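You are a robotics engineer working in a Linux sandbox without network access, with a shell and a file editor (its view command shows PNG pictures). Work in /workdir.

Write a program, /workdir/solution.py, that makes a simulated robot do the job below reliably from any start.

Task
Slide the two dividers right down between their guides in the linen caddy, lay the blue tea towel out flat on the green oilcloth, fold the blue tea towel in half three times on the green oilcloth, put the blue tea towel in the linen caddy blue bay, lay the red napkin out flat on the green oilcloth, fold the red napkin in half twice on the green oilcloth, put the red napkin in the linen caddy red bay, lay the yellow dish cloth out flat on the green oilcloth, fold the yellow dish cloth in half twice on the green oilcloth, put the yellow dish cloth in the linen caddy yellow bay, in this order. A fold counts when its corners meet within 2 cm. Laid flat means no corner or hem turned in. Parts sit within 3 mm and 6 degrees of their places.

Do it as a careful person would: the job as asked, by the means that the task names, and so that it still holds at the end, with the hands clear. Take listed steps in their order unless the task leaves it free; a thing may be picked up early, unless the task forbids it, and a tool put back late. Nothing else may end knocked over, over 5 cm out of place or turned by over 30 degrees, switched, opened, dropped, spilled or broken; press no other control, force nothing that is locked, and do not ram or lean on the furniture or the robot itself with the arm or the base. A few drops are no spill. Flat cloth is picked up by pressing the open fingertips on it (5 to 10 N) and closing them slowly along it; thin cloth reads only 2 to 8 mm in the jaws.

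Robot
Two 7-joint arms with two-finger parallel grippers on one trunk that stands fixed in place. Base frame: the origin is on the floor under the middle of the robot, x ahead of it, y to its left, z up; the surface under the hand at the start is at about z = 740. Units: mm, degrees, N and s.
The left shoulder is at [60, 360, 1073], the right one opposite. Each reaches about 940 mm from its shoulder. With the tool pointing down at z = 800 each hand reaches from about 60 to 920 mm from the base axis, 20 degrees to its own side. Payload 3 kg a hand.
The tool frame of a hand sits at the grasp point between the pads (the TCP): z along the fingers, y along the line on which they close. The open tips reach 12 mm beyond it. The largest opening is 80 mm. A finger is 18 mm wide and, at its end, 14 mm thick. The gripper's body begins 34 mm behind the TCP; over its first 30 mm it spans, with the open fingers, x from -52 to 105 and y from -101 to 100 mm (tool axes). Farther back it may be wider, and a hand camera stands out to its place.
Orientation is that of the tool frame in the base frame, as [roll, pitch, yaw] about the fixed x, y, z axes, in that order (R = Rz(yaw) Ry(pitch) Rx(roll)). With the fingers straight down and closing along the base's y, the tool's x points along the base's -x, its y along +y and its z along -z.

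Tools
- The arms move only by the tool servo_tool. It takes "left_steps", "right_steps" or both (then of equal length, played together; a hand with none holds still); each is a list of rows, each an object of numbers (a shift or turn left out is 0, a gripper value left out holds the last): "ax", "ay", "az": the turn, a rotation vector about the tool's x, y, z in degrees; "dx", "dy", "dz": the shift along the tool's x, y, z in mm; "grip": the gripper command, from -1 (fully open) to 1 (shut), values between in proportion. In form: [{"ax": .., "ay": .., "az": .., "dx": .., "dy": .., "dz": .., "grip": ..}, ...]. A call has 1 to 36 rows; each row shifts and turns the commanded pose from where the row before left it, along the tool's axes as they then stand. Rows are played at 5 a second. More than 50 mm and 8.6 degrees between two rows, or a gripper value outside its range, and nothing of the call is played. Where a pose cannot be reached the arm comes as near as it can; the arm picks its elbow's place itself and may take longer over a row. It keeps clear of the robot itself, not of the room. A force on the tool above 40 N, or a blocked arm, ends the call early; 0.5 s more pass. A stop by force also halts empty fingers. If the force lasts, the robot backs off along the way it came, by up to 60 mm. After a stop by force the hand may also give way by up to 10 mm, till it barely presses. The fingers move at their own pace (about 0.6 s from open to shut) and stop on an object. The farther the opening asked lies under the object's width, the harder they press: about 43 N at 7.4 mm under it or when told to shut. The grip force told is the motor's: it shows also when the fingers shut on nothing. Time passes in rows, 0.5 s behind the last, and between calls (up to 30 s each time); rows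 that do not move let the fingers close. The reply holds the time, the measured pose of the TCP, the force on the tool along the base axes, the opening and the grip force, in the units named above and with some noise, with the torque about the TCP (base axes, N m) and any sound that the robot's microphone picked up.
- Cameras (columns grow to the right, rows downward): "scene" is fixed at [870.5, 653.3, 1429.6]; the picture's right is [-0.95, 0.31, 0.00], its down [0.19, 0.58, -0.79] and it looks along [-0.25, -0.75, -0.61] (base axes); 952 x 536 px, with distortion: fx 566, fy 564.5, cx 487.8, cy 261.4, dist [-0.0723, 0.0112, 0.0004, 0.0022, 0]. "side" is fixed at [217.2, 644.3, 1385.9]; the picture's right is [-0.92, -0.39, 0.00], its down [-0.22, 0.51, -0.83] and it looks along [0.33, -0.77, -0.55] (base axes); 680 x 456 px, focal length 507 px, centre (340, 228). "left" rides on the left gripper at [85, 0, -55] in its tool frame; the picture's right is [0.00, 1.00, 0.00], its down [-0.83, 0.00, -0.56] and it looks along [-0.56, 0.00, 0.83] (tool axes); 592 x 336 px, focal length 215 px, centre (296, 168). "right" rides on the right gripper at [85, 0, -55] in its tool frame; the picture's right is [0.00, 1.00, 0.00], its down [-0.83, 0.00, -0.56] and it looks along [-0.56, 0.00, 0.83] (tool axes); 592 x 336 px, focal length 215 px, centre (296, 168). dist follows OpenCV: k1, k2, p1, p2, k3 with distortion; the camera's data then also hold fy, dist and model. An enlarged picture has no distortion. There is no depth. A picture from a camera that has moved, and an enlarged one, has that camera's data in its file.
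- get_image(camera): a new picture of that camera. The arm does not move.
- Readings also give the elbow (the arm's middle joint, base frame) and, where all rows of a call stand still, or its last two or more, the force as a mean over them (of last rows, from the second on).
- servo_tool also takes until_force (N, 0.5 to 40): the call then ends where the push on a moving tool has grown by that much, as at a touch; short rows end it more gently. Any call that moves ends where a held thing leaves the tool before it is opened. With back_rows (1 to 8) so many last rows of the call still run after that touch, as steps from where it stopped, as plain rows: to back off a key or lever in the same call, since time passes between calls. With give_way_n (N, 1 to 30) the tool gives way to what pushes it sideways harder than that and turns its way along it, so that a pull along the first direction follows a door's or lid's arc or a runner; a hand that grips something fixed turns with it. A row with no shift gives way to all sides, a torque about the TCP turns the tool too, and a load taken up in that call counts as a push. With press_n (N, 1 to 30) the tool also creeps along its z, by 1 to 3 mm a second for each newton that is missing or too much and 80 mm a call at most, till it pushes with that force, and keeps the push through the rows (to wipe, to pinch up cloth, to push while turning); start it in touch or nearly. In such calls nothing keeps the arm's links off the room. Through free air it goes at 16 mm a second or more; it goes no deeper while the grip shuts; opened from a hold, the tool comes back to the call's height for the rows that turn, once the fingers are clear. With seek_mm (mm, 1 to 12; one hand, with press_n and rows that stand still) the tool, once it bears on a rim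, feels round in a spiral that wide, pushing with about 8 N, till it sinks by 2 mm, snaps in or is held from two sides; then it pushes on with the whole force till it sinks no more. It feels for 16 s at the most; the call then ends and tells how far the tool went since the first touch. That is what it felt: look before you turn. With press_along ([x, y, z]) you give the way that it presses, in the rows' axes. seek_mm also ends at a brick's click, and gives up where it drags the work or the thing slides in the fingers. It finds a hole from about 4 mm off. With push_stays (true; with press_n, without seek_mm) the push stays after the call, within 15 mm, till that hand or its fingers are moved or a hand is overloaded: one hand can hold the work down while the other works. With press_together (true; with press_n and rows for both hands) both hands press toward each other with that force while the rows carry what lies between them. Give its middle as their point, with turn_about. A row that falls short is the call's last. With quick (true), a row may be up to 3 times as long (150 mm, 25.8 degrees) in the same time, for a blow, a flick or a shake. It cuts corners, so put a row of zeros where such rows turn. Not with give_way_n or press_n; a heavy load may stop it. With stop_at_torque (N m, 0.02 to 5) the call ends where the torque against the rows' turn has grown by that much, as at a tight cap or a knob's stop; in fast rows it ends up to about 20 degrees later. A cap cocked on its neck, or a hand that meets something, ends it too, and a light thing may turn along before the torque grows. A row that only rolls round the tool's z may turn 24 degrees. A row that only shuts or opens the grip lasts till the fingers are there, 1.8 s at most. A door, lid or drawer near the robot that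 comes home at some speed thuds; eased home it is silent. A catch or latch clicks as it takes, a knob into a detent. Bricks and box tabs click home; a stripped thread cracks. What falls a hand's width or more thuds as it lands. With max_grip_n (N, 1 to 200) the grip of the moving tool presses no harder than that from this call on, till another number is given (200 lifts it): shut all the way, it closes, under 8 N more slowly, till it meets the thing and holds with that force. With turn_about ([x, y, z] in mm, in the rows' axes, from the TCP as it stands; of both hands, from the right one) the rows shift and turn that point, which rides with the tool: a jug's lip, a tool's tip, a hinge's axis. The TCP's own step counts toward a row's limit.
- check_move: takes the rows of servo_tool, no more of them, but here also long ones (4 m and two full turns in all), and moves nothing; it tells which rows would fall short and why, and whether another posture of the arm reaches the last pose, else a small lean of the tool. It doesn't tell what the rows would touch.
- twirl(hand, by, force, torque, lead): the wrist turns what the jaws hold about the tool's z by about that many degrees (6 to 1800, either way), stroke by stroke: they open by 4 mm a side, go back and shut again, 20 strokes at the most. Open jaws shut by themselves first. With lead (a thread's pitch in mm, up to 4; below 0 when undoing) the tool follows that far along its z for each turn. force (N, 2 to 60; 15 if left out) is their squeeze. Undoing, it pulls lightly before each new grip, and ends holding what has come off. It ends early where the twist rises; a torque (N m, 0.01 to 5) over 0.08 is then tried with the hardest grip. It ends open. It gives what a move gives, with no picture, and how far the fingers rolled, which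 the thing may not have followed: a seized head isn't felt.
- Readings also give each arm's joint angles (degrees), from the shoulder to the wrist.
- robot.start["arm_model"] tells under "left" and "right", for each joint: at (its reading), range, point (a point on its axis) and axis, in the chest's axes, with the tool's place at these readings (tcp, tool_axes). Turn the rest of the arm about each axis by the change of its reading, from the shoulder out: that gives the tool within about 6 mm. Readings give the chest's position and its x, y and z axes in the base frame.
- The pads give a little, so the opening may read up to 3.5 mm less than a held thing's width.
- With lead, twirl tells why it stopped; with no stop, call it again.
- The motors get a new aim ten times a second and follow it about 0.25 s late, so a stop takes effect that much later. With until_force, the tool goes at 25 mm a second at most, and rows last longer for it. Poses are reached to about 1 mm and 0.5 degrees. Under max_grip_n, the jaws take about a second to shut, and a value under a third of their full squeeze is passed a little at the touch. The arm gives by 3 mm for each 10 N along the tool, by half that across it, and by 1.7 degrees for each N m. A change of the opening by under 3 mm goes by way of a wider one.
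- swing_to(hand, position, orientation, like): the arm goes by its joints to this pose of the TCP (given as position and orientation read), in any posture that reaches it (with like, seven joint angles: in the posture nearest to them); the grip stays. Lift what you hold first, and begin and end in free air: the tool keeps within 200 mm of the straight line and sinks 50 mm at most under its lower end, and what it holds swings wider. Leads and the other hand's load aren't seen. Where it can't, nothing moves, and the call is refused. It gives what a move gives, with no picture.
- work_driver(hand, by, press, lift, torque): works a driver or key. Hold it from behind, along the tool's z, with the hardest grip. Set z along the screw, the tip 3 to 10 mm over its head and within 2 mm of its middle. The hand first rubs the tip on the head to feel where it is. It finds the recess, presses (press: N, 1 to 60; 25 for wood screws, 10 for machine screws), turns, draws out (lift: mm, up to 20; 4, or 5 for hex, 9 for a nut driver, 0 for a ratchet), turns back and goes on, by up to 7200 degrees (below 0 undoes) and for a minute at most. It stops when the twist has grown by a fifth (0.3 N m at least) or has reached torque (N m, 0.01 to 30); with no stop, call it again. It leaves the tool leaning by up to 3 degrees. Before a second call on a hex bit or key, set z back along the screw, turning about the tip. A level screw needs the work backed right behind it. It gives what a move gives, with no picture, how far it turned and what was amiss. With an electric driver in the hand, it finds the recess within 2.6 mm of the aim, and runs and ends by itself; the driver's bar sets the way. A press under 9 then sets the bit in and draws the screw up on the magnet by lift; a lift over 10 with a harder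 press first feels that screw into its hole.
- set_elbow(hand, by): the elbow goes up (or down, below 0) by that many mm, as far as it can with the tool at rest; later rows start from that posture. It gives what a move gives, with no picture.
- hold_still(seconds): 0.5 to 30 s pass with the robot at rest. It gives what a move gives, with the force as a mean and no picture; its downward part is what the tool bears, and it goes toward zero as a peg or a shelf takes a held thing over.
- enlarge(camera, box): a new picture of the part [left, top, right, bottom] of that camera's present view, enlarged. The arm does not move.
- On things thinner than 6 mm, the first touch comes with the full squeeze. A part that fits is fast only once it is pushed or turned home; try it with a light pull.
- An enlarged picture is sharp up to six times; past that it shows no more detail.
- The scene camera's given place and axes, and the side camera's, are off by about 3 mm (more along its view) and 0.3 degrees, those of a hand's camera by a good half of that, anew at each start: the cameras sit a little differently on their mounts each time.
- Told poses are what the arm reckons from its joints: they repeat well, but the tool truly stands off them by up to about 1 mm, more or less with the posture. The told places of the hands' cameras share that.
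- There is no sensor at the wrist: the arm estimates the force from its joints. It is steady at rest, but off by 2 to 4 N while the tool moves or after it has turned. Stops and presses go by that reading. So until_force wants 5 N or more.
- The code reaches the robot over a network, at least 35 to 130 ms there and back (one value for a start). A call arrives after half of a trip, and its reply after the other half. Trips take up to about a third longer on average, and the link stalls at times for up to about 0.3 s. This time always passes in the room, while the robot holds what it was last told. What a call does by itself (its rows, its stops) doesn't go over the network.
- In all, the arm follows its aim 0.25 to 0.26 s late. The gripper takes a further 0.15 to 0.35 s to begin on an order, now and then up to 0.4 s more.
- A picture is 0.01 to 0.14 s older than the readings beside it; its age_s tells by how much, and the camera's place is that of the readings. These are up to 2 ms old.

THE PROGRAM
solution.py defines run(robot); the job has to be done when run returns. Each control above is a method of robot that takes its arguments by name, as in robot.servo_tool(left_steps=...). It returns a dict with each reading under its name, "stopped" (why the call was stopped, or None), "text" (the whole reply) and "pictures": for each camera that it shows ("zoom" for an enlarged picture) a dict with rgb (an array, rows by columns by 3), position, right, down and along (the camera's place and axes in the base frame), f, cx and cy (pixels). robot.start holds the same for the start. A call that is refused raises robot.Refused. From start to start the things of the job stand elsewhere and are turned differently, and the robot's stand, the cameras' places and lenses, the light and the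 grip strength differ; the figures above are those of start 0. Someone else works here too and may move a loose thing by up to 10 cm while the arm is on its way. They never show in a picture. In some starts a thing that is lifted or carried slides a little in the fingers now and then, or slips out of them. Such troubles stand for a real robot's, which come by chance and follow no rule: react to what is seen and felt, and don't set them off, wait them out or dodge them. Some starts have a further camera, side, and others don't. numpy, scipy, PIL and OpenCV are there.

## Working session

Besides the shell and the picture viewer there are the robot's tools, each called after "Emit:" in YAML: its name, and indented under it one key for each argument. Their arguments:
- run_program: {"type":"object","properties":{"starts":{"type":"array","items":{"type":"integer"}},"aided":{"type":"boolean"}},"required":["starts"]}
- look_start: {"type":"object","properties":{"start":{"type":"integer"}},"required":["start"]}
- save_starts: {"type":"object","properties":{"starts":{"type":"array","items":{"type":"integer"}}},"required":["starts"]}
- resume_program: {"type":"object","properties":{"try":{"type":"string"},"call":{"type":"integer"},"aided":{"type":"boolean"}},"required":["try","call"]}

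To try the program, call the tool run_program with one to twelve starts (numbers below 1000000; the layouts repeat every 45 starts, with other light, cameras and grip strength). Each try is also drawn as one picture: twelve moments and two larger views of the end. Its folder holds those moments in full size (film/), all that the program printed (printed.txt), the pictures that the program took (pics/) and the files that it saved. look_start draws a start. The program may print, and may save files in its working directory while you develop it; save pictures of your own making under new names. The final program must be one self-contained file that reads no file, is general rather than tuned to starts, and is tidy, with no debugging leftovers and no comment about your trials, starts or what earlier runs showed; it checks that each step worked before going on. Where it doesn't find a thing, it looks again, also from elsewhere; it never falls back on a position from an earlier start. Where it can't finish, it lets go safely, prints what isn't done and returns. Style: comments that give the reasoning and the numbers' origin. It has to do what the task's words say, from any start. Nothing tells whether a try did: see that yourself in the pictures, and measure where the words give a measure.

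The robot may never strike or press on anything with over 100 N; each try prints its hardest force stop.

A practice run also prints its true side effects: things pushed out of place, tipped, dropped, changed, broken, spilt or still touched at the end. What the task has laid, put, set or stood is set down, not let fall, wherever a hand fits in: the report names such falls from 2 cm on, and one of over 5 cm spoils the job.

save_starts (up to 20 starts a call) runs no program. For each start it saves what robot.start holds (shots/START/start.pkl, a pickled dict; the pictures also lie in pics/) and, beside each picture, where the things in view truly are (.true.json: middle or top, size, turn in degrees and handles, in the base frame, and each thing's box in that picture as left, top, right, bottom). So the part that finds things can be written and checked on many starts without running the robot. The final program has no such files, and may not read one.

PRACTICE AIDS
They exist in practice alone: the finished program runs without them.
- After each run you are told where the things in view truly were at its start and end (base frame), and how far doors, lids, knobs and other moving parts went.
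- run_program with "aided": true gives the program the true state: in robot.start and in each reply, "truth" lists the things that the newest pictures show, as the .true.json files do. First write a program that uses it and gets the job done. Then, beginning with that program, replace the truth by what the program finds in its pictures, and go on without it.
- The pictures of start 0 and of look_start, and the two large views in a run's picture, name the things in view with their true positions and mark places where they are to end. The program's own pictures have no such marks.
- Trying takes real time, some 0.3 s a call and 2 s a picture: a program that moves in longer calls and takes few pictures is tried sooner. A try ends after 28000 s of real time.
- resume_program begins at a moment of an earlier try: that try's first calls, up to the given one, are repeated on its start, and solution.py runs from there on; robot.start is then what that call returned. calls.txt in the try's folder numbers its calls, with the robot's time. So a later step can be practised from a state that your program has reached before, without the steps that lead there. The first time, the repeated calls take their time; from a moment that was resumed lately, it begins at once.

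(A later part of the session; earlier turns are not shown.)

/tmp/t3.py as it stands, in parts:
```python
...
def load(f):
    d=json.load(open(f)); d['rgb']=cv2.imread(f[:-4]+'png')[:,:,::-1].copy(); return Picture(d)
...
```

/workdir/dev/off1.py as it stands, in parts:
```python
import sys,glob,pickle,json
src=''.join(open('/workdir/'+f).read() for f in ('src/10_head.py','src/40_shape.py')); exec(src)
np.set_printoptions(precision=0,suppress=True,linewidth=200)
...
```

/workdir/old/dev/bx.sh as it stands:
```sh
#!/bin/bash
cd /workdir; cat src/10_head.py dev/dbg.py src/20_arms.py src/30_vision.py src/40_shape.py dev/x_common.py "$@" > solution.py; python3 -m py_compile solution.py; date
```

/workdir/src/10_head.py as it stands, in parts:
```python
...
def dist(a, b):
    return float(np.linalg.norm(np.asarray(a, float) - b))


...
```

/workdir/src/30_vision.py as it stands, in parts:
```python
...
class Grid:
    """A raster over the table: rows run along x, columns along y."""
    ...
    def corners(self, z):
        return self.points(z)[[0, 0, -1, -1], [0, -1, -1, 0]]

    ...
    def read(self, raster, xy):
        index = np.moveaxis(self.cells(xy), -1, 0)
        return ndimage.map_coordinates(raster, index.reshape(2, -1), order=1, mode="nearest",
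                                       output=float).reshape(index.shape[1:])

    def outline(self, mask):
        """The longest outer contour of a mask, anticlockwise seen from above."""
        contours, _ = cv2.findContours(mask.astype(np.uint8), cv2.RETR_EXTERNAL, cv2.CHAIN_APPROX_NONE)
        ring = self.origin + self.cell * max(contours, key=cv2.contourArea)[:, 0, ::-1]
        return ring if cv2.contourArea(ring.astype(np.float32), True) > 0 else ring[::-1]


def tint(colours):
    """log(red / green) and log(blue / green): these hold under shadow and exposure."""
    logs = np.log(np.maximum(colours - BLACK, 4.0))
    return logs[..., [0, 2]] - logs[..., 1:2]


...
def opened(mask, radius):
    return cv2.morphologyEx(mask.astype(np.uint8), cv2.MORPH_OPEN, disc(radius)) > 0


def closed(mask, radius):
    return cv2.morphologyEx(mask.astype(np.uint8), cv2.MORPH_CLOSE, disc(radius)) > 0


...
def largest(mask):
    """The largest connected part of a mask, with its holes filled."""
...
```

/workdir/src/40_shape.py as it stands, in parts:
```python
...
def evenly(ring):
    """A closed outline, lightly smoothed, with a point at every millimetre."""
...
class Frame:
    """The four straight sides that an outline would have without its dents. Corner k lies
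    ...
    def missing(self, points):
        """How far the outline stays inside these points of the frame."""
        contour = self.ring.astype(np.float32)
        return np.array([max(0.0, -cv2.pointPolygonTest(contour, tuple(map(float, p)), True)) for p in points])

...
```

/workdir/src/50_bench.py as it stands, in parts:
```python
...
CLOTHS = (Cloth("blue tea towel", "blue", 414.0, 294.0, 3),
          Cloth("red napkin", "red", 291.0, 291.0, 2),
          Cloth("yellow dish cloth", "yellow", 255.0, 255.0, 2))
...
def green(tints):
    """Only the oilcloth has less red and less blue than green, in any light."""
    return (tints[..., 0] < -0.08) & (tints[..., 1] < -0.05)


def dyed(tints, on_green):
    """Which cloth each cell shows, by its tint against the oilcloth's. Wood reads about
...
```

```bash
cd /workdir; cat src/60_spread.py
```

```text
# ---------------------------------------------------------------------------------------------
# Laying a cloth out flat
# ---------------------------------------------------------------------------------------------

class Spreader(Pincher):
    """Cloth is always trailed toward the outer finger. The other way, it would turn over about
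    the pinch, and the held hem would end rolled in."""

    def __init__(self, bench):
        super().__init__(bench)
        self.chance = np.random.default_rng(0)      # varies the choice when one keeps failing
        self.last_holds = []

    # ----- with one hand

    def drape(self, cloth, sight, hands=HANDS, noise=0.2):
        """Lifts the cloth by one tip and trails it across the oilcloth: that draws it out, with a
        corner at the trailing end, and gives two hands room to work."""
        choices = []
        for vertex, hand in itertools.product(sight.vertices, hands):
            # Off the oilcloth, only the side of a heap that faces it is known to be free.
            beyond = max(0.0, vertex.xy[1] - max(sight.ring[:, 1].mean() + 30, self.bench.middle[1] + self.bench.half[1]))
            for grasp in self.grasps(hand, tip_hold(vertex), sight)[:1]:
                worth = 2 * squareness(vertex) - vertex.angle / 90 - 0.3 * grasp.cost - beyond / 5
                choices.append((worth + self.chance.normal(0, noise), hand, grasp))
        if not choices or max(choice[0] for choice in choices) < -4:
            depth = ndimage.distance_transform_edt(sight.mask)
            inside = sight.grid.xy[np.unravel_index(depth.argmax(), depth.shape)]
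            choices = [(-grasp.cost, hand, grasp) for hand in hands for angle in (0, 90)
                       for grasp in self.grasps(hand, Hold(inside, toward(angle), 40, -25, 50), sight)[:1]]
        if not choices:
            raise Trouble(f"the {cloth.name} is out of reach")
        _, hand, grasp = max(choices, key=lambda choice: choice[0])
        dbg_draw({hand: grasp}, 'drape')                                                    #DBG
        self.arms.move({OTHER[hand]: self.bench.aside(OTHER[hand])}, speed=550)
        self.trail(cloth, hand, self.pinch({hand: grasp}))
        self.last_holds = []

    # ----- with two hands

    @staticmethod
    def hanging_yaws(stances):
        """The yaws that keep both holds untwisted once the hands are abreast, as far as the hands'
        bodies allow, and how many degrees are left over."""
        twist = wrap(90 - heading(stances["left"].xy - stances["right"].xy))
        wanted = {hand: SIDE[hand] * (stance.yaw + twist) for hand, stance in stances.items()}
        least = 45 if dist(stances["left"].xy, stances["right"].xy) > 240 else 70
        yaws = {hand: float(np.clip(yaw, -180 + least, -least)) for hand, yaw in wanted.items()}
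        return ({hand: SIDE[hand] * yaws[hand] for hand in HANDS},
                sum(abs(yaws[hand] - wanted[hand]) for hand in HANDS))

    def workable(self, grasps):
        """Whether the arms stay apart on the way to these grasps, in them and on the way up."""
        down = each(grasps, lambda grasp: grasp.stance)
        shut = each(grasps, lambda grasp: grasp.stance.moved(inner_way(grasp.stance, grasp.sense) * grasp.jaws / 2))
        if min(room_between(down), room_between(shut)) < 24:
            return False
        aloft = self.abreast(self.hanging_yaws(shut)[0], self.bench.middle[0], TOUCH + 300,
                             dist(shut["left"].xy, shut["right"].xy))
        ways = [{hand: self.bench.lookout(hand).blend(down[hand].level(self.bench.CRUISE), share) for hand in HANDS}
                for share in (0.5, 0.75)] + [self.wheeled(shut, aloft, share) for share in (0.33, 0.66, 1)]
        return min(map(room_between, ways)) > 14

    def choose(self, pairs, sight, noise):
        """The best pair that the hands can take, with their grasps, or None."""
        best, best_worth = None, 0.0
        ranked = sorted(((pair.worth + self.chance.normal(0, noise), pair) for pair in pairs), key=lambda p: -p[0])
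        for worth, pair in ranked[:14]:
            if worth < best_worth:
                break
            choices = []
            for left, right in (pair.holds, pair.holds[::-1]):
                twist = abs(wrap(90 - heading(left.xy - right.xy)))
                if twist < 115:
                    for both in itertools.product(self.grasps("left", left, sight)[:7], self.grasps("right", right, sight)[:7]):
                        # Abreast, the hands face each other: their outer fingers must be on one side.
                        if both[0].sense != both[1].sense:
                            grasps = dict(zip(HANDS, both))
                            wring = self.hanging_yaws(each(grasps, lambda grasp: grasp.stance))[1]
                            cost = both[0].cost + both[1].cost + twist / 60 + wring / 30 + 4 * bool(pair.hem and both[1].sense > 0)
                            choices.append((worth - 0.02 * cost, grasps))
            for worth, grasps in sorted(choices, key=lambda choice: -choice[0])[:14]:
                if worth > best_worth and self.workable(grasps):
                    best, best_worth = (pair, grasps), worth
        return best

    def spread(self, cloth, pair, grasps, turn_over, open_wide):
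        """Lifts the cloth by two holds, pulls it taut and trails it onto the oilcloth."""
        middle, half = self.bench.middle, self.bench.half
        jaws = self.pinch(grasps)
        held = self.arms.stances()
        yaws = self.hanging_yaws(held)[0]
        way = grasps["right"].sense * (-1 if turn_over else 1)
        width = dist(held["left"].xy, held["right"].xy)
        taken = jaws + max(hold.tail for hold in pair.holds)

        def hanging_length():
            if pair.hem:
                return cloth.length + cloth.width - pair.hem - taken
            # The wider the holds are apart, the nearer they are to a diagonal, and the less hangs.
            return float(np.clip(cloth.length + cloth.width - width - 2 * taken + 20, 0.72 * cloth.width, cloth.length))

        up = {hand: eased_reach(hand, stance.moved(UP * 110)) for hand, stance in held.items()}
        self.arms.glide(up, 0.8)
        top = TOUCH + hanging_length() + 45
        aloft = self.abreast(yaws, middle[0] + 20, top, width - 4)
        self.arms.trace(lambda share: self.wheeled(up, aloft, share), 1.8)
        # The hands part till the cloth pulls back, and no farther than the oilcloth has room for.
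        widest = min(pair.hem - 20 if pair.hem else math.hypot(cloth.length, cloth.width), 2 * half[1] - 60)
        if widest > width:
            taut = self.abreast(yaws, middle[0] + 20, top, widest)
            self.arms.play(self.arms.route([(taut, 40)]), until_force=6)
        say('taut', [(self.arms.gap(h), self.arms.state[h + '_grasp_force']) for h in HANDS], round(dist(*[s.xy for s in self.arms.stances().values()])))   #DBG
        if not all(map(self.holding, HANDS)):
            raise Trouble("the cloth slipped out")
        width = dist(*[stance.xy for stance in self.arms.stances().values()]) - 4
        length = hanging_length()
        top = TOUCH + length + 15
        over_edge = way < 0 and open_wide and pair.hem and not turn_over
        end_z = TOUCH + (30 if over_edge else 22)

        def placed(x, z):
            return self.leaning_back(lambda back: self.abreast(yaws, x, z, width, -back), 0)

        if way > 0:
            # The stand may reach 25 mm over the oilcloth's far edge.
            last = middle[0] + min(half[0] - 50 - taken - 25 * turn_over, (length - taken) / 2 + 5)
            legs = self.over_edge(lambda x, z, back: self.abreast(yaws, x, z, width, -back), top + 20, TOUCH + 36, min(length, 270), 0)
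            self.arms.glide(legs[0][0], 1.6)
            self.arms.follow(self.arms.route(legs[1:] + [(placed(last, end_z), 150)]))
        else:
            # With no edge to draw it over, the hem meets the table at a shallow angle and is drawn on.
            last = max(middle[0] - 15 - (length - taken) / 2, middle[0] - half[0] + taken + 25 + 15 * turn_over)
            if over_edge:
                last = self.bench.table_edge + 5
            first = min(last + length + 55, middle[0] + half[0] + 10)
            self.arms.glide(self.abreast(yaws, first, top, width), 1.3)
            self.arms.trace(lambda share: placed(first + (last - first) * share,
                                                 np.interp(share, (0, 0.22, 1), (top, top - 42, end_z))), 1.8)
        self.last_holds = [stance.xy for stance in self.arms.stances().values()]
        D.opt.update(way=way, edge=bool(over_edge), laid=own(cloth.name))                   #DBG
        if over_edge or turn_over:
            self.work_jaws(HANDS, 3, [30, 55, 55])
        else:
            self.undo(HANDS, jaws)

    # ----- sliding, which leaves no crease

    def drag(self, hands, span, shift, turn=0.0):
        """Presses shut fingers on the cloth with about 5 N, and shifts and turns it with them."""
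        def touching(share, splay):
            moved = span._replace(centre=span.centre + shift * share, line=span.line + turn * share, splay=splay)
            return {hand: skimming(eased_reach(hand, facing(moved, TOUCH)[hand], 14), 0, LAYER) for hand in hands}

        splay = 0
        if len(hands) == 2:
            splay = next((splay for splay in range(0, 16, 3)
                          if min(room_between(touching(share, splay)) for share in (0, 0.5, 1)) > 10), 15)
            self.swoop(touching(0, splay), 0)
        else:
            self.arms.move({OTHER[hands[0]]: self.bench.aside(OTHER[hands[0]])},
                           *[each(touching(0, 0), lambda stance: stance.moved(UP * rise)) for rise in (100, 25, 8)], speed=300, gap=0)
        shares = np.linspace(0, 1, 3 + int(max(np.linalg.norm(shift) / 24, abs(turn) / 8)))
        stations = [each(touching(share, splay), lambda stance: stance.moved(-UP * GIVE * 5)) for share in np.r_[0, shares]]
        self.arms.follow({hand: [station[hand] for station in stations] for hand in hands})
        self.last_holds = [span.centre + shift + turned(xy - span.centre, turn) for xy in self.last_holds]

    def draw_in(self, sight):
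        """Slides a cloth that hangs over the table's edge back onto the oilcloth, by its far end."""
        inner = sight.grid.xy[ndimage.distance_transform_edt(sight.mask) > min(24, sight.area / 1000)]
        inner = inner[np.abs(inner[:, 1] - self.bench.middle[1]) < 135]
        if not len(inner):
            return False
        left, right = (inner[(inner @ (1, SIDE[hand] * 0.8)).argmax()] for hand in HANDS)
        both = left[1] - right[1] > max(150, 1.5 * abs(left[0] - right[0]))
        far = inner[inner[:, 0].argmax()]
        span = Span((left + right) / 2, heading(left - right), dist(left, right), 0) if both else Span(far, 90, 0, 0)
        shift = vec(min(125, self.bench.middle[0] + self.bench.half[0] - 45 - sight.ring[:, 0].max()),
                    np.clip(self.bench.middle[1] - 5 - (sight.ring[:, 1].min() + sight.ring[:, 1].max()) / 2, -30, 30))
        if shift[0] < 30:
            return False
        dbg_draw(facing(span, TOUCH), 'in')                                                 #DBG
        self.drag(HANDS if both else ["left" if far[1] > 0 else "right"], span, shift)
        return True

    def wipe(self, frame, short):
        """Pushes the near hem over the table's edge. What was tucked under falls open there, and
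        is stroked flat when the cloth is drawn back in."""
        out, inset = frame.normals[NEAR], 105.0
        span = Span(frame.along(NEAR, [0.5])[0] - out * inset, wrap(heading(out) - 90, 90), min(frame.lengths[NEAR] - 50, 250), 0)
        goal = vec(self.bench.table_edge + inset - 60 + np.clip(short, 0, 36) / 2, self.bench.middle[1] - 5)
        dbg_draw(facing(span, TOUCH), 'wipe')                                               #DBG
        self.drag(HANDS, span, goal - span.centre, 90 - span.line)

    def rotate(self, frame, sense):
        """Turns a square cloth by a quarter, anticlockwise if `sense` is 1, from one diagonal to the other."""
        left, right = frame.corners[[1, 3] if sense > 0 else [2, 0]]
        span = Span(frame.centre, heading(left - right), 0.72 * dist(left, right), 0)
        dbg_draw(facing(span, TOUCH), 'rot')                                                #DBG
        self.drag(HANDS, span, self.bench.middle - (50, 10) - frame.centre, 90 + sense * 45 - span.line)

    # ----- smoothing

    def brush(self, sight, strokes):
        for start, end in sorted(strokes, key=lambda stroke: -stroke[1][1]):
            way, jaws = unit(end - start), min(dist(start, end), 76.0)
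            choices = [(grasp.cost + 0.5 * (SIDE[hand] * (end[1] - self.bench.middle[1]) < 0), hand, grasp) for hand in HANDS
                       for grasp in self.grasps(hand, Hold(start - 14 * way, -way, 20, -jaws, jaws), sight)]
            if choices:
                _, hand, grasp = min(choices, key=lambda choice: choice[0])
                self.stroke(hand, start, grasp.stance, grasp.sense, jaws)

    @staticmethod
    def flaws(cloth, frame):
        """The strokes that would lay down what is missing from the outline, with how much that is.
        A flap reaches as far in from its crease as the outline misses."""
        found = []
        for corner, missing in zip(frame.corners, frame.missing(frame.corners)):
            if missing > 8:
                way = unit(corner - frame.centre)
                found.append((missing, corner - way * (2 * missing + 14), corner + way * 4))
        wanted = (cloth.length, cloth.width) if frame.lengths[0] > frame.lengths[1] else (cloth.width, cloth.length)
        for side, normal in enumerate(frame.normals):
            depth, point = frame.dent(side)
            if depth > 10:
                found.append((depth, point - normal * (2 * depth + 14), point + normal * 4))
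            # A side that is too short has a hem turned in, or standing, at one of its ends.
            short = wanted[side % 2] - frame.lengths[side]
            if short > 15:
                for end, way in zip(frame.along(side, (0, 1)), (-left_of(normal), left_of(normal))):
                    found.append((short, end - way * (short + 14) - normal * 16, end + way * (short + 4) - normal * 16))
        return found

    @staticmethod
    def side_pairs(cloth, frame, last_holds):
        """For a cloth that lies nearly open: its sides, the soundest first."""
        missing = frame.missing(frame.corners)
        pairs = []
        for side, normal in enumerate(frame.normals):
            hem = min(cloth.length, cloth.width, key=lambda size: abs(size - frame.lengths[side]))
            if hem != cloth.length:
                continue
            ends = missing[[side, (side + 1) % 4]]
            holds = []
            for corner, gone, way in zip(frame.along(side, (0, 1)), ends, (left_of(normal), -left_of(normal))):
                point = corner + way * (13 + 1.3 * max(0.0, gone - 8))
                while frame.missing([point])[0] > 1 and dist(point, corner) < 150:
                    point = point - normal * 2
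                holds.append(Hold(point, -normal, 0, TAIL, JAWS))
            worth = 1.3 + 0.1 * abs(normal[0]) - 0.008 * (ends.sum() + frame.dent(side)[0])
            # What the last pinches left is best mended by letting it hang from the opposite side.
            if last_holds:
                worth -= 0.2 * unit(np.mean(last_holds, axis=0) - frame.centre) @ normal
            pairs.append(Pair(worth, holds, hem))
        return pairs

    def crimp(self, sight, corner, way):
        """A corner that was once turned over curls up again however often it is smoothed. So it is
        stroked out, bent the other way by a pinch, and opened. `way` leads into the cloth."""
        choices = [(grasp.cost + 0.5 * (SIDE[hand] * (corner[1] - self.bench.middle[1]) < 0), hand, grasp) for hand in HANDS
                   for grasp in self.grasps(hand, Hold(corner, way, 20, 9, JAWS), sight)]
        if choices:
            _, hand, grasp = min(choices, key=lambda choice: choice[0])
            dbg_draw({hand: grasp}, 'crimp')                                                #DBG
            stations = [{hand: eased_reach(hand, grasp.stance.moved(at(way * 44, rise)))} for rise in (100, 30, 4)]
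            stations[0][OTHER[hand]] = self.bench.aside(OTHER[hand])
            self.arms.follow(self.arms.route(list(zip(stations + [{hand: grasp.stance.moved(UP * 3)}], (550, 350, 120, 80)))), JAWS)
            self.close({hand: grasp}, JAWS, 10)
            self.undo([hand], JAWS + 6)

    def mend(self, cloth, sight, frame, flaws, tried):
        """One step toward opening what is turned in, without lifting the cloth. Returns its name, or None."""
        missing = frame.missing(frame.corners)
        standing = np.array([sight.stands_at(corner) for corner in frame.corners]) & (missing > 4)
        if standing.any() and tried.count("crimp") < 2:
            for corner in frame.corners[standing]:
                self.crimp(sight, corner, unit(sum(-normal for normal in frame.normals if normal @ (corner - frame.centre) > 0)))
            return "crimp"
        under = (missing > 8) & ~standing
        short = [(cloth.length, cloth.width)[side % 2] - frame.lengths[side] for side in range(4)]
        held = [bool(self.last_holds) and unit(np.mean(self.last_holds, axis=0) - frame.centre) @ normal > 0.5
                for normal in frame.normals]
        hems = [frame.dent(side)[0] > 10 or max(short[side - 1], short[side - 3]) > 15 and not held[side - 2]
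                for side in range(4)]
        if (hems[NEAR] or under[2:].any()) and tried[-1:] != ["wipe"] and tried.count("wipe") < 3:
            self.wipe(frame, max(short[LEFT], short[RIGHT]))
            return "wipe"
        if cloth.length == cloth.width and tried.count("rotate") < 3 and (under[:2].any() or hems[FAR] or hems[LEFT] or hems[RIGHT]):
            self.rotate(frame, 1 if under[1] or hems[LEFT] else -1)
            return "rotate"
        if flaws and "brush" not in tried:
            dbg_draw({}, 'brush', flaws)                                                    #DBG
            self.brush(sight, [flaw[1:] for flaw in flaws])
            return "brush"
        return None

    def lay_flat(self, cloth, rounds=30):
        """Returns the sight of the cloth once it lies flat on the oilcloth."""
        tried, relaid, best_share, stuck, shoves = [], 0, 0.0, 0, 0
        self.last_holds = []
        for _ in range(rounds):
            try:
                sight = self.bench.look(cloth)
                if sight is None or (np.abs(sight.ring - self.bench.middle) > self.bench.half).any(-1).mean() > 0.5:
                    self.fetch(cloth)
                    continue
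                if (sight.ring[:, 0] < self.bench.table_edge + 5).sum() > 30 and self.draw_in(sight):
                    continue
                if shoves < 5:
                    shoves += 1
                    if self.make_room(cloth, sight):
                        continue
                    shoves -= 1
                share = sight.area / (cloth.length * cloth.width)
                stuck = 0 if share > min(best_share + 0.05, 0.75) else stuck + 1
                best_share = max(share, best_share)
                pairs = pairs_of(sight.ring, sight.vertices, cloth, self.last_holds)
                turn_over = False
                if share > 0.75:
                    frame = Frame(sight.ring)
                    flaws = self.flaws(cloth, frame)
                    lengthwise = cloth.length == cloth.width or frame.lengths[0] > frame.lengths[1]
                    worst = max([0.0] + [flaw[0] for flaw in flaws])
                    dbg_frame(frame, flaws)                                                 #DBG
                    if worst < 45 and lengthwise and share > 0.82:
                        step = self.mend(cloth, sight, frame, flaws, tried)
                        if step:
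                            tried.append(step)
                            continue
                    if worst < 12 and lengthwise and frame.skew < 26 and share > 0.94:
                        dbg_draw({}, 'FLAT'); closeup(self.bench, sight, 'c')               #DBG
                        return sight
                    # What neither brushing nor trailing opens is tucked under; it has to come on top.
                    relaid += bool(tried)
                    turn_over = relaid == 3
                    relaid %= 3
                    pairs = self.side_pairs(cloth, frame, self.last_holds) + [pair._replace(worth=pair.worth - 0.3) for pair in pairs]
                tried = []
                choice = self.choose(pairs, sight, 0.02 + 0.03 * stuck) if stuck < 4 and share > 0.28 or stuck == 1 else None
                if choice:
                    dbg_draw(choice[1], f"{'F' if turn_over else 'A' if choice[0].hem else 'D'}{choice[0].worth:.2f}")   #DBG
                    self.spread(cloth, *choice, turn_over, share > 0.58)
                else:
                    self.drape(cloth, sight, noise=0.2 + 0.2 * stuck)
                    best_share = 0.0
            except Trouble as trouble:
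                say('TROUBLE', trouble); D.opt['trouble'] = str(trouble)[:60]               #DBG
                self.let_go(cloth)
                self.last_holds = []
        raise Trouble(f"the {cloth.name} could not be laid flat")

    def fetch(self, cloth):
        """Finds a cloth that lies beside the oilcloth, and drapes it over that."""
        middle, half = self.bench.middle, self.bench.half
        places = [middle + offset for offset in ((40, half[1] + 90), (-90, half[1] + 160), (200, half[1] + 140), (half[0] + 60, 0))]
        for _ in range(8):
            place = places.pop(0)
            hand = "left" if place[1] > -60 else "right"
            self.arms.move({OTHER[hand]: self.bench.aside(OTHER[hand]), hand: eased_reach(hand, viewpoint(place, 450, 0, 20))}, gap=80)
            sight = self.bench.see(cloth, [hand], place, TABLE + 8)
            if sight and dist(sight.ring.mean(0), place) < 60:
                return self.drape(cloth, sight, [hand])
            if sight:
                places.insert(0, sight.ring.mean(0))
            if not places:
                break
        raise Trouble(f"the {cloth.name} was not found")


    def rescue(self, cloth):
        """Takes a cloth that has fallen into the caddy back to the oilcloth: by a part that shows in
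        another bay, else from its own. The fingers keep clear of the dividers and walls."""
        for shift in (0, 40, -40, 0, 20):
            sight = self.bench.look(cloth)
            if sight and sight.area > 0.07 * cloth.length * cloth.width and sight.room(sight.ring.mean(0)) > 40:
                return
            try:
                self.arms.move({"left": self.bench.aside("left")})
                grid, mask = self.bench.astray_in_caddy(cloth)
                depth = ndimage.distance_transform_edt(mask)
                depth *= np.any([in_bay(bay, grid.xy, vec(-18, -42)) for bay in self.bench.bays.values()], axis=0)
                place = (grid.xy[np.unravel_index(depth.argmax(), depth.shape)] if depth.max() > 12
                         else self.bench.bays[cloth.colour].centre + (0, shift))
                stance = eased_reach("right", Stance(at(place, FLOOR + 12)))
                self.arms.move({"right": eased_reach("right", stance.moved(UP * 110))}, {"right": stance.moved(UP * 55)}, gap=66)
                self.arms.feel("right", stance, 10)
                self.arms.grip(["right"], [50, 35, 20, 0, 0])
                say('rescue', place, depth.max(), self.arms.stance('right').spot, self.arms.gap('right'))   #DBG
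                if self.holding("right"):
                    self.trail(cloth, "right", JAWS)
            except Trouble as trouble:
                say('RESCUE', trouble)                                                      #DBG
                self.let_go(cloth)
```

```bash
cd /workdir; cat src/65_fold.py src/80_job.py dev/e20.py dev/e18.py dev/dbg.py dev/an34.py dev/bx.sh dev/looks.py
```

```text
# ---------------------------------------------------------------------------------------------
# Folding, and putting away
# ---------------------------------------------------------------------------------------------

class Folder(Pincher):
    """The first fold is made by pinching its crease and lifting till the halves hang side by side:
    so they come out even by themselves. Such a pinch loses the lower layers of a folded cloth, so
    the later folds are made by scooping up one end and turning it over like a page."""

    # ----- the first fold

    def crease(self, frame, sides, jaws):
        """The best way to pinch the line from the middle of one of these sides to the opposite one.
        Upright fingers slip least, so they lean only as far as the wrists need room."""
        found = []
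        for side, splay in itertools.product(sides, (-12, -7, 0, 4, 7, 10, 14)):
            ends = [frame.along(k, [0.5])[0] - frame.normals[k] * 17 for k in (side, (side + 2) % 4)]
            for left, right in (ends, ends[::-1]):
                span = Span((left + right) / 2, wrap(heading(left - right), 90), dist(left, right), splay)
                stances = each(facing(span, TOUCH), lambda stance: skimming(stance, jaws, LAYER))
                room = room_between(stances)
                if room > 5 and all(self.bench.fits(hand, stance) for hand, stance in stances.items()):
                    found.append((min(room, 12) - 0.7 * abs(splay) - 0.05 * abs(span.line - 90), span, stances))
        if not found:
            raise Trouble("the crease is out of reach")
        return max(found, key=lambda way: way[0])[1:]

    def take_up(self, stances, jaws):
        grasps = each(stances, lambda stance: Grasp(stance, jaws, 0, 0))
        dbg_draw(grasps, 'M')                                                               #DBG
        self.swoop(stances, jaws)
        self.close(grasps, jaws, 10)
        D.opt['gaps'] = [self.arms.gap(h) for h in stances]; D.opt['shut'] = own(D.last[1].name)   #DBG
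        if not all(map(self.holding, stances)):
            self.undo(grasps, jaws)
            return False
        return True

    def draw_on(self, span, hanging, end):
        """Lifts what the hands hold, lowers its hems behind the table's edge and trails it on
        till its middle lies at `end`."""
        top = TOUCH + hanging + 22
        self.arms.glide(facing(span, top), 0.8 + hanging / 200)
        D.opt.update(up=own(D.last[1].name), upgap=[self.arms.gap(h) for h in HANDS])       #DBG
        square = span._replace(line=90.0)
        legs = self.over_edge(lambda x, z, back: facing(square._replace(centre=vec(x, end[1])), z, back), top, TOUCH + 34, hanging, 18)
        brink, back = vec(self.bench.table_edge - 28, end[1]), -legs.pop(0)[0]["right"].lean[0]
        self.arms.trace(lambda share: facing(span._replace(centre=span.centre + (brink - span.centre) * share,
                                                           line=span.line + (90 - span.line) * share), top, back * share),
                        1.5 + abs(90 - span.line) / 60)
        legs.append((facing(square._replace(centre=end + (hanging / 2, 0)), TOUCH + 18, 18), 130))
        self.arms.follow(self.arms.route(legs))
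        D.opt['laid'] = own(D.last[1].name)                                                 #DBG
        if not all(map(self.holding, HANDS)):
            raise Trouble("the cloth slipped out")

    def halve(self, cloth, frame):
        """Halves the cloth's width, and leaves it as a strip that runs from left to right."""
        jaws = 46
        sides = [k for k in (FAR, LEFT) if frame.lengths[k] < 1.15 * cloth.width]
        span, stances = self.crease(frame, sides, jaws)
        if not self.take_up(stances, jaws):
            return False
        self.draw_on(span, cloth.width / 2 - (jaws / 2 - 5), self.bench.middle + (-10, -15 if cloth.folds == 3 else 0))
        self.arms.grip(HANDS, [60])
        self.arms.move(each(self.arms.stances(), lambda stance: stance.moved(UP * 60)), speed=150)
        return True

    # ----- the later folds

    def scoop(self, frame, bite, layers, side=LEFT, sense=-1):
        """Takes all layers at the middle of the left side with the right hand. The outer finger is
        set on the table beside them and the inner one on top; the hand leans so that both bear."""
        thickness, jaws, out = layers * LAYER, bite + 12, frame.normals[side]
        centre = frame.along(side, [0.5])[0] - out * (bite - jaws / 2)
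        lean = -out * math.degrees(math.atan(0.6 * thickness / (jaws + 14)))
        stance = skimming(Stance(at(centre, TOUCH), wrap(heading(out) + 90 * sense), lean), jaws, 0.4 * thickness)
        grasps = {"right": Grasp(stance, jaws, sense, 0)}
        dbg_draw(grasps, 'P')                                                               #DBG
        self.arms.move({"left": self.bench.aside("left")}, speed=550)
        self.approach(each(grasps, lambda grasp: grasp._replace(stance=stance.moved(UP * 0.6 * thickness))), jaws)
        self.close(grasps, jaws, 10)
        D.opt['gaps'] = [self.arms.gap('right')]; D.opt['shut'] = own(D.last[1].name); prof(self.bench)   #DBG
        if not self.holding("right"):
            self.arms.move({"right": self.arms.stance("right").moved(UP * 40)}, speed=150)
        return self.holding("right")

    def turn_page(self, frame, layers):
        """Carries the left end over to the right one, on a way flatter than a circle so that the
        lower half stays down. Let go, the part in the jaws springs out and covers the rest."""
        bite = opt('bite', *BITES[layers])
        if not self.scoop(frame, bite, layers):
            return False
        held, out = self.arms.stance("right"), frame.normals[RIGHT]
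        spot = frame.along(RIGHT, [0.5])[0] - out * (bite - opt('short', *SHORT[layers]))
        end = self.over_caddy(Stance(at(spot, TOUCH + 2 * layers * LAYER + 3), heading(-out) - 90))
        height = 0.35 * dist(held.xy, end.xy)
        self.arms.trace(lambda share: {"right": held.blend(end, (1 - math.cos(math.pi * share)) / 2)
                                       .moved(UP * height * math.sin(math.pi * share))}, 3.0)
        D.opt['laid'] = own(D.last[1].name); prof(self.bench)                               #DBG
        if not self.holding("right"):
            raise Trouble("the cloth slipped out")
        self.arms.grip(["right"], [40])
        D.opt['turned'] = own(D.last[1].name); prof(self.bench)                             #DBG
        self.arms.move({"right": end.moved(UP * 60)}, speed=150)
        dbg_turned(self.bench, frame)                                                       #DBG
        # Its corners may be left standing.
        for corner, way in zip(frame.along(RIGHT, (0, 1)), (left_of(out), -left_of(out))):
            self.stroke("right", corner + way * 18 - out * (bite + 8), Stance(end.spot, end.yaw), 1, bite + 12, 2 * layers * LAYER)
        return True

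    def over_caddy(self, stance):
        """Leans the right hand till its body clears the caddy."""
        leaning = (Stance(stance.spot, stance.yaw, (0, -lean)) for lean in range(0, 16, 2))
        return next((stance for stance in leaning if self.bench.fits("right", stance.moved(-UP * 3))), stance)

    def fold(self, cloth, sight, first=0):
        """Makes all folds, and returns the sight of the bundle."""
        for count in range(first, cloth.folds):
            area = sight.area
            for _ in range(3):
                frame = Frame(sight.ring)
                D.frame = frame; before = own(cloth.name)                                   #DBG
                done = self.turn_page(frame, 2 ** count) if count else self.halve(cloth, frame)
                o = dict(D.opt)                                                             #DBG
                sight = self.bench.look(cloth)
                if sight is None:
                    raise Trouble(f"the {cloth.name} was lost from sight")
                dbg_fold(self.bench, cloth, sight, frame, 2 ** count, o, before, area)      #DBG
                if done:
                    break
            if not 0.4 < sight.area / area < 0.64:
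                dbg_draw({}, 'bad')                                                         #DBG
                raise Trouble(f"a fold of the {cloth.name} came out uneven")
        return sight

    # ----- putting away

    def stow(self, cloth, sight):
        """Takes the bundle by its last crease, which holds all layers, and trails it into its bay."""
        hand, (bay, _, room) = "right", self.bench.bays[cloth.colour]
        frame, layers = Frame(sight.ring), 2 ** cloth.folds
        length, bite = frame.lengths[[FAR, NEAR]].mean(), opt('bite', *BITES['stow'])
        D.frame = frame; before = own(cloth.name)                                           #DBG
        side = opt('side', LEFT, LEFT, NEAR, RIGHT) if layers == 4 else LEFT
        sense = 1 if side == RIGHT else -1
        if not self.scoop(frame, bite, layers, side, sense):
            return False
        hanging = length - bite
        high = self.bench.HIGH_EDGE + 12 + hanging + 20
        self.arms.glide({hand: self.arms.stance(hand).level(high)}, 1.4)
        sideshot(self.bench, hand, hanging); D.opt['up'] = own(cloth.name); D.opt['upgap'] = self.arms.gap(hand)   #DBG
        # The hand starts over the bay's end that is nearer to the caddy's middle.
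        way = -1 if bay[0] < self.bench.middle[0] else 1
        last = bay[0] + way * (hanging - length / 2 + 8)
        first = bay[0] - way * (room / 2 + 29)

        def placed(x, z):
            return {hand: eased_reach(hand, Stance(vec(x, bay[1], z), 90 * way * sense))}

        self.arms.glide(placed(first, high), 2.2)
        top, low = TABLE + 30 + 12 + hanging, TOUCH + 6 + layers * LAYER + 10
        self.arms.glide(placed(first, top), 0.6)
        self.arms.trace(lambda share: placed(first + (last - first) * share, np.interp(share, (0, 0.35, 1), (top, top - 12, low))), 2.0)
        D.opt['laid'] = own(cloth.name); prof(self.bench)                                   #DBG
        if not self.holding(hand):
            raise Trouble("the cloth slipped out")
        self.arms.grip([hand], [40])
        self.arms.move({hand: eased_reach(hand, self.arms.stance(hand).level(self.bench.CRUISE + 20))}, speed=200)
        astray = self.bench.astray_in_caddy(cloth)[1].sum()
        dbg_stow(self.bench, cloth, bay, before, astray)                                    #DBG
        if astray > 1500:
            raise Trouble(f"the {cloth.name} hangs out of its bay")
        return True

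BITES = {2: (40,), 4: (44,), 'stow': (44,)}; SHORT = {2: (-4, 2), 4: (8, 14)}


# ---------------------------------------------------------------------------------------------
# The job
# ---------------------------------------------------------------------------------------------

def put_away(bench, cloth, attempts=8):
    """Lays one cloth flat, folds it and stows it; whatever spoils a fold starts it over."""
    spreader, folder = Spreader(bench), Folder(bench)
    for _ in range(attempts):
        sight = spreader.lay_flat(cloth, ROUNDS)
        rec('flat', name=cloth.colour)                                                      #DBG
        folded = False
        try:
            folder.fold(cloth, sight)
            folded = True
            for _ in range(3):
                bench.find_bays([cloth.colour])
                sight = bench.look(cloth)
                if sight and folder.stow(cloth, sight):
                    return
        except Trouble as trouble:
            say('REDO', trouble); rec('redo', name=cloth.colour, why=str(trouble), opt=D.opt)   #DBG
            folder.let_go(cloth)
            if folded:
                spreader.rescue(cloth)
    raise Trouble(f"the {cloth.name} could not be folded neatly")
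def stash(b,sp,cloth):
    a=b.arms; b.withdraw(); s=b.see(cloth)
    if s is None: return
    c=s.grid.xy[s.mask].mean(0); a.move({'left':b.aside('left')}); s=Stance(at(c,760)); g={'right':Grasp(s,80,0,0)}; sp.approach(g,80); sp.close(g,80,8)
    q=b.bays[cloth.colour][0]; E=lambda z:{'right':eased_reach('right',Stance(at(q,z)))}; a.move({'right':s.level(1080)},E(1080),E(850)); a.grip(['right'],[80])
def main(robot):
    b=Bench(robot); sp=Spreader(b); D.truth=robot.start.get('truth'); b.find_oilcloth(); say('oil',b.middle,b.half,b.white)
    b.arms.move({'left':b.aside('left')}); b.find_bays(); Fitter(b).fit_both(); say('DONE dividers')
    for cloth in CLOTHS:
        try:
            if D.t>TMAX: break
            put_away(b,cloth,ATT)
        except Exception as e:
            say('GIVEUP',e if isinstance(e,Trouble) else traceback.format_exc()); rec('giveup',name=cloth.colour,why=str(e),opt=D.opt)
            try: sp.let_go(cloth); stash(b,sp,cloth)
            except Trouble as e: say('STASH',e); sp.let_go(cloth)
    b.withdraw()
TMAX=850; ROUNDS=14; ATT=1
def run(robot):
    try: main(robot)
    except Exception: say(traceback.format_exc())
def main(robot):
    b=Bench(robot); a=b.arms; sp=Spreader(b); fo=Folder(b); D.truth=robot.start.get('truth'); b.middle=vec(*O); b.half=vec(200,235); b.stand=b.middle+(300,-60); b.table_edge=b.middle[0]-215
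    b.white={'left':vec(-0.22,-0.22),'right':vec(-0.27,-0.2)}
    C=b.middle+(83,-355); b.bays={'blue':Bay(C+(-178,0),vec(1,0),134),'yellow':Bay(C+(-18,0),vec(1,0),150),'red':Bay(C+(160,0),vec(1,0),170)}; D.scoop=0; D.jaws=44
    body(b,a,sp,fo)
def run(robot):
    try: main(robot)
    except Exception: say(traceback.format_exc())
O=(571,-90)
def one(b,fo,cloth,count,way,alone=False,turn=0,insets=(11,19)):
    s=b.look(cloth); F=Frame(s.ring); D.frame=F; before=own(cloth.name)
    fo.halve(cloth,F,count,[np.argmax(np.dot(F.normals,way))],(0,0) if alone else insets,alone,turn); o=dict(D.opt); t=b.look(cloth); dbg_fold(b,cloth,t,F,2**count,o,before,s.area); return t
import os, re, time, json, pickle, traceback
np.set_printoptions(precision=1,suppress=True,linewidth=200)
class D:
    truth=None; t0=time.time(); k=0; t=0; n=0; log=None; opt={}; last=None; frame=None
    start=int((re.findall(r'start(\d+)',os.getcwd()) or [0])[-1]); rng=np.random.default_rng([start,int((re.findall(r'runs/(\d+)',os.getcwd()) or [0])[-1])])
def say(*a):
    if D.log is None: D.log=open('log.txt','w',buffering=1)
    print(f'[{D.n} t={D.t:.0f} r={time.time()-D.t0:.0f}]',*a,file=D.log)
def rec(kind,**k):
    with open('rec.jsonl','a') as f: f.write(json.dumps(dict(kind=kind,call=D.n,t=D.t,pic=D.k,**k),default=lambda x:np.asarray(x).tolist())+'\n')
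def opt(key,*values):
    D.opt[key]=values[D.rng.integers(len(values))]; return D.opt[key]
def dbg_call(arms,tool,reply):
    D.n+=1; D.t=reply.get('time_s',D.t)
    if 'truth' in reply: D.truth=reply['truth']
    s=reply.get('stopped')
    if tool=='servo_tool': print(D.n,round(D.t,1),*[reply[h+k] for h in HANDS for k in ('_finger_gap','_grasp_force')],(s or '')[:70],file=open('grip.txt','a'))
    if s and 'as much as' not in s: say('STOP',tool,re.sub(r'stopped in |; the comm.*|\(the readings.*','',s)[:110],*[np.round(reply.get(h+k)).astype(int).tolist() for h in HANDS for k in ('_position','_joint angles')])
    if tool=='servo_tool':
        for k,v in reply.items():
            if 'short' in k or 'sound' in k or 'heard' in k: say('NOTE',k,str(v)[:160])
def thing(name):
    t=[t for t in D.truth or [] if t['name']==name]; return t[0] if t else None
def own(name):
    t=thing(name); return np.zeros((0,3)) if t is None else np.array(t['own_corners'])
def tell(name):
    t=thing(name)
    return '' if t is None else f"own {[[int(x) for x in c] for c in t['own_corners']]} open {t['lies_open']} top {t['top_z']}".replace(', ',',')
def snap(tag,rgb):
    D.k+=1; cv2.imwrite(f'v{D.k:03d}_{tag}.jpg',np.ascontiguousarray(rgb[:,:,::-1]),[cv2.IMWRITE_JPEG_QUALITY,90])
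def dbg_sight(bench,cloth,sight,plans):
    D.last=(bench,cloth,sight,plans,thing(cloth.name)); D.frame=None; share=sight.area/cloth.length/cloth.width
    say('look',D.k+1,f'{share:.2f}',tell(cloth.name)); rec('look',name=cloth.colour,share=share,truth=thing(cloth.name),opt=D.opt); D.opt={}
def dbg_frame(frame,flaws):
    D.frame=frame; rec('frame',lengths=frame.lengths,corners=frame.corners,missing=frame.missing(frame.corners),dents=[frame.dent(k)[0] for k in range(4)],skew=frame.skew,flaws=len(flaws))
def dbg_draw(grasps,text,strokes=()):
    bench,cloth,s,plans,truth=D.last; g=s.grid; im=plans[0].copy(); px=lambda q:tuple(int(x) for x in g.cells(q[:2])[::-1]); D.opt['act']=text; say('act',text,D.opt.get('stands',''),np.round(D.frame.missing(D.frame.corners)) if D.frame else '')
    cv2.polylines(im,[np.int32([px(q) for q in s.ring])],True,(255,255,0),1)
    if D.frame is not None: cv2.polylines(im,[np.int32([px(q) for q in D.frame.corners])],True,(255,255,255),1)
    else:
        for v in s.vertices: cv2.putText(im,f'{v.angle:.0f}',px(v.xy-inward(v)*16+vec(5,-10)),0,0.6,(255,255,255) if squareness(v)<0.5 else (0,255,0),1+(squareness(v)>0.5))
    for c in truth['own_corners'] if truth else []: cv2.circle(im,px(c),5,(0,255,255) if c[2]<747 else (255,128,0),-1)
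    for h,p in grasps.items():
        p=getattr(p,'stance',p); d=left_of(toward(p.yaw)); cv2.line(im,px(p.xy-d*20),px(p.xy+d*20),(255,0,255) if h=='left' else (255,0,0),4)
    for f in strokes: cv2.arrowedLine(im,px(f[-2]),px(f[-1]),(0,255,0),2)
    cv2.putText(im,f'{s.area/cloth.length/cloth.width:.2f} {text}',(150,26),0,0.9,(255,255,255),2); snap('look',im)
    pickle.dump(dict(plans=[cv2.imencode('.jpg',p,[1,95])[1] for p in plans],ring=s.ring,origin=g.origin,truth=truth,O=bench.middle,name=cloth.name),open(f'look{D.k:03d}.pkl','wb'))
def closeup(b,sight,tag):
    lo,hi=sight.ring.min(0)-15,sight.ring.max(0)+15
    for h in HANDS: snap(tag,b.zoom(h,[[x,y,745] for x in (lo[0],hi[0]) for y in (lo[1],hi[1])]).rgb)
def tipshot(b,hands):
    for h in hands: snap('t',b.arms.call('enlarge',camera=h,box=[146,120,446,290])['pictures']['zoom']['rgb'])
def errs(c): return [round(x) for x in sorted(dist(c[i,:2],c[j,:2]) for i,j in itertools.combinations(range(4),2))] if len(c) else []
def sideshot(b,hand,hanging):
    p=b.arms.stance(hand).spot; snap('s',b.zoom(OTHER[hand],[p+(x,y,z) for x in (-70,70) for y in (-70,70) for z in (0,-hanging-30)]).rgb)
def dbg_fold(b,cloth,sight,F,layers,o,before,a0):
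    G=Frame(sight.ring); D.frame=G; closeup(b,sight,'f'); c=own(cloth.name)
    rec('fold',name=cloth.colour,layers=layers,opt=o,before=before,after=c,errs=errs(c),l0=F.lengths,l1=G.lengths,c0=F.corners,c1=G.corners,ratio=sight.area/a0,missing=G.missing(G.corners),top=thing(cloth.name)['top_z'])
    say('fold',layers,errs(c),round(sight.area/a0,2))
def dbg_stow(b,cloth,bay,before,astray):
    o=dict(D.opt); c=own(cloth.name)
    rec('stow',name=cloth.colour,opt=o,before=before,after=c,errs0=errs(before),errs=errs(c),bay=bay,truth=thing(cloth.name),astray=astray); say('stow',errs(before),errs(c),astray)
def dbg_turned(b,F):
    p=F.along(RIGHT,[0.5])[0]; snap('u',b.zoom('left',[[p[0]+x,p[1]+y,755] for x in (-100,100) for y in (-30,150)]).rgb); D.opt['preswept']=own(D.last[1].name); D.opt['pretop']=thing(D.last[1].name)['top_z']
def prof(b,h='right'): snap('t',b.arms.call('enlarge',camera=h,box=[116,90,476,295])['pictures']['zoom']['rgb'])
def dividers(): return [t for t in D.truth or [] if t['name']=='divider']
def dbg_stray(pictures,evidence,pose,score,area):
    ims=[]
    for p,e in zip(pictures,evidence):
        im=p.rgb.copy(); m=p.silhouette(block(pose[:3],(93,23,3),*pose[3:])); im[m&~(cv2.erode(m.astype(np.uint8),disc(1))>0)]=(0,255,0); ims.append(np.vstack([im,np.dstack([np.uint8(127+127*e)]*3)]))
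    snap('y',np.hstack(ims)); t=min(dividers(),key=lambda t:dist(t['centre'],pose[:3]),default=None)
    say('stray',D.k,pose,f'{score:.0f}/{area:.0f}={score/max(area,1):.2f}',t and (np.round(t['centre']),t.get('size'),t.get('turn_deg',t.get('turn'))))
    pickle.dump(dict(p=[(p.__dict__) for p in pictures],e=evidence),open(f'stray{D.k:03d}.pkl','wb'))
D.drops=0
def dbg_drop(f,legs,view):
    if D.drops<=0 or getattr(D,'dropped',None)==len(f.filled): return
    if not legs or D.rng.random()<0.55:
        D.drops-=1; D.dropped=len(f.filled); tr=f.arms.route(legs+[({'right':view},200)])['right']; k=D.rng.integers(3 if legs else 0,len(tr)); say('DROP at',tr[k].spot)
        f.arms.play({'right':tr[:k+2]},[0]*k+[22]*len(tr[k:k+2])); raise Trouble('dropped on purpose')
D.shots=0
import json,sys,glob,re,numpy as np
for d in sorted(glob.glob(f'runs/{sys.argv[1]}_start*'),key=lambda d:int(d.split('start')[1])):
    out={}; flat=set(); t0={}
    try: L=open(d+'/rec.jsonl').readlines()
    except OSError: continue
    for l in L:
        r=json.loads(l); n=r.get('name'); o=r.get('opt',{})
        if n: t0.setdefault(n,r['t'])
        if r['kind']=='look' and n not in flat:
            a=o.get('act','').rstrip('0123456789.'); a=('H' if a=='shove' else a[:1])+('+' if o.get('way',0)>0 else '-' if o.get('way',0)<0 else '')+('!' if 'trouble' in o else '')
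            out.setdefault(n,[]).append(f"{a}{r['share']*100:.0f}")
        if r['kind']=='flat': out[n].append(f"FLAT{r['t']-t0[n]:.0f}s"); flat.add(n)
        if r['kind']=='fold': out[n].append(f"|M{r['layers']}:{r['errs'][1] if r['layers']==1 else r['errs'][-1]}")
        if r['kind']=='stow': out[n].append(f"|S:{r['errs'][-1] if r['errs'] else '?'}")
        if r['kind']=='redo': out[n].append('|R '+r['why'].replace('the ','')[-22:]+'|'); flat.discard(n)
        if r['kind']=='giveup': out.setdefault(n,[]).append('|X '+r['why'].replace('the ','')[-16:])
    for n,v in out.items(): print(d.split('start')[1],n[0],' '.join(v))
#!/bin/bash
cd /workdir; cat src/10_head.py dev/dbg.py src/[2-8]*.py "$@" > solution.py; python3 -m py_compile solution.py; date
#!/usr/bin/env python3
"""looks.py run width tag starts... : one row per start"""
import sys,glob,cv2,numpy as np
run,w,tag=sys.argv[1],int(sys.argv[2]),sys.argv[3]; rows=[]; cols=int(2000//w)
for s in sys.argv[4:]:
    s,_,rng=s.partition(':'); fs=sorted(glob.glob(f'runs/{run}_start{s}/v*_{tag}.jpg'))
    if rng: a,b=map(int,rng.split('-')); fs=[f for f in fs if a<=int(f.split('/v')[-1][:3])<=b]
    ims=[]
    for f in fs:
        im=cv2.imread(f); im=cv2.resize(im,(w,int(im.shape[0]*w/im.shape[1])),interpolation=cv2.INTER_AREA); cv2.putText(im,s+':'+f.split('/v')[-1][:3].lstrip('0'),(2,12),0,0.4,(0,255,255)); ims.append(im)
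    for i in range(0,len(ims),cols):
        r=ims[i:i+cols]; H=max(x.shape[0] for x in r); rows.append(np.hstack([np.pad(x,((0,H-x.shape[0]),(0,0),(0,0))) for x in r]))
W=max(r.shape[1] for r in rows); cv2.imwrite('view/a.png',np.vstack([np.pad(r,((0,0),(0,W-r.shape[1]),(0,0))) for r in rows]))
```

```bash
cd /workdir; cat > /tmp/st.py <<'EOF'
import glob,pickle,sys
src=''.join(open(f'src/{f}').read() for f in ('10_head.py','20_arms.py','30_vision.py','40_shape.py','50_bench.py'))
exec(src)
rows=[]
fs=sorted(glob.glob('runs/0[345]*/look*.pkl'))
for f in fs:
    d=pickle.load(open(f,'rb'))
    if len(d['plans'])<2 or not d['truth']: continue
    cloth=[c for c in CLOTHS if c.name==d['name']][0]
    area=cv2.contourArea(d['ring'].astype(np.float32))
    if area<0.85*cloth.length*cloth.width: continue
    g=Grid(d['origin']+(250,290),(250,290)); og=(np.abs(g.xy-d['O'])<(197,232)).all(-1)
    F=Frame(d['ring']); Fs=[]
    for p in d['plans']:
        t=tint(cv2.GaussianBlur(cv2.imdecode(p,1).astype(np.float32),(0,0),0.8)); w=np.median(t[og&green(t)],axis=0)
        m=largest(closed(opened(dyed(t-w,og)[cloth.colour]&(np.abs(g.xy-d['O'])<(222,255)).all(-1),1),2))
        Fs.append(Frame(evenly(g.outline(m))))
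    C=np.array(d['truth']['own_corners']); ms=[G.missing(G.corners) for G in Fs]; m0=F.missing(F.corners)
    for k in range(4):
        c=C[np.linalg.norm(C[:,:2]-F.corners[k],axis=1).argmin()]
        rows.append((cloth.colour[0],k,m0[k],ms[0][k],ms[1][k],c[2]-740,dist(c[:2],F.corners[k]),f.split('runs/')[1].replace('_start','/').replace('look','').replace('.pkl','')))
pickle.dump(rows,open('/tmp/st.pkl','wb'))
print(len(rows))
R=np.array([r[1:7] for r in rows],float)
import collections
for lo,hi in ((0,4),(4,8),(8,12),(12,18),(18,26),(26,45)):
    s=R[(R[:,1]>=lo)&(R[:,1]<hi)]
    for zl,zh in ((0,6),(6,12),(12,18),(18,60)):
        q=s[(s[:,4]>=zl)&(s[:,4]<zh)]
        if len(q): print(f'miss {lo}-{hi} z {zl}-{zh} n={len(q)} |diff| pct',np.percentile(abs(q[:,2]-q[:,3]),(5,25,50,75,95)).round(1),'corner off',np.percentile(q[:,5],(5,50,95)).round(0))
EOF
time python3 /tmp/st.py
```

```text
616
miss 0-4 z 0-6 n=259 |diff| pct [0.  0.3 0.8 1.4 2.8] corner off [ 1.  4. 24.]
miss 0-4 z 6-12 n=23 |diff| pct [0.  0.3 1.3 2.6 4.2] corner off [1. 2. 4.]
miss 0-4 z 12-18 n=10 |diff| pct [ 0.5  1.4  2.3  3.2 19.4] corner off [ 2.  5. 83.]
miss 0-4 z 18-60 n=1 |diff| pct [0. 0. 0. 0. 0.] corner off [16. 16. 16.]
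miss 4-8 z 0-6 n=141 |diff| pct [0.1 0.3 0.8 1.4 2.4] corner off [ 2.  4. 20.]
miss 4-8 z 6-12 n=38 |diff| pct [0.5 1.5 2.6 3.6 5.7] corner off [ 1.  5. 34.]
miss 4-8 z 12-18 n=15 |diff| pct [0.3 1.2 3.6 4.2 5.9] corner off [ 3.  6. 13.]
miss 4-8 z 18-60 n=2 |diff| pct [4.3 4.8 5.4 6.  6.4] corner off [ 7.  8. 10.]
miss 8-12 z 0-6 n=31 |diff| pct [0.1 0.4 0.9 1.9 2.8] corner off [ 4.  9. 21.]
miss 8-12 z 6-12 n=2 |diff| pct [3.6 3.7 3.7 3.8 3.9] corner off [11. 13. 16.]
miss 8-12 z 12-18 n=4 |diff| pct [3.5 3.8 4.6 5.3 5.3] corner off [ 7.  9. 12.]
miss 8-12 z 18-60 n=4 |diff| pct [0.4 0.8 3.7 7.  8.6] corner off [ 7. 13. 14.]
miss 12-18 z 0-6 n=17 |diff| pct [ 0.1  0.6  1.7  2.2 10. ] corner off [ 5. 22. 37.]
miss 12-18 z 6-12 n=1 |diff| pct [3.8 3.8 3.8 3.8 3.8] corner off [39. 39. 39.]
miss 12-18 z 12-18 n=2 |diff| pct [3.2 3.6 4.1 4.6 5. ] corner off [17. 20. 22.]
miss 12-18 z 18-60 n=3 |diff| pct [ 5.4  6.   6.6  9.  10.9] corner off [13. 17. 17.]
miss 18-26 z 0-6 n=22 |diff| pct [0.1 0.4 0.6 1.8 2.4] corner off [18. 35. 45.]
miss 18-26 z 6-12 n=1 |diff| pct [0.8 0.8 0.8 0.8 0.8] corner off [35. 35. 35.]
miss 18-26 z 12-18 n=2 |diff| pct [0.7 1.2 1.9 2.5 3. ] corner off [35. 38. 41.]
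miss 18-26 z 18-60 n=21 |diff| pct [2.7 2.9 3.3 3.5 6. ] corner off [20. 33. 35.]
miss 26-45 z 0-6 n=3 |diff| pct [2.2 3.8 5.6 5.8 5.9] corner off [37. 38. 52.]
miss 26-45 z 6-12 n=3 |diff| pct [1.3 1.3 1.3 1.7 2. ] corner off [34. 34. 35.]
miss 26-45 z 18-60 n=2 |diff| pct [ 7.2 10.9 15.4 19.9 23.5] corner off [33. 40. 48.]
real	0m12.787s
user	0m11.881s
sys	0m0.399s
```

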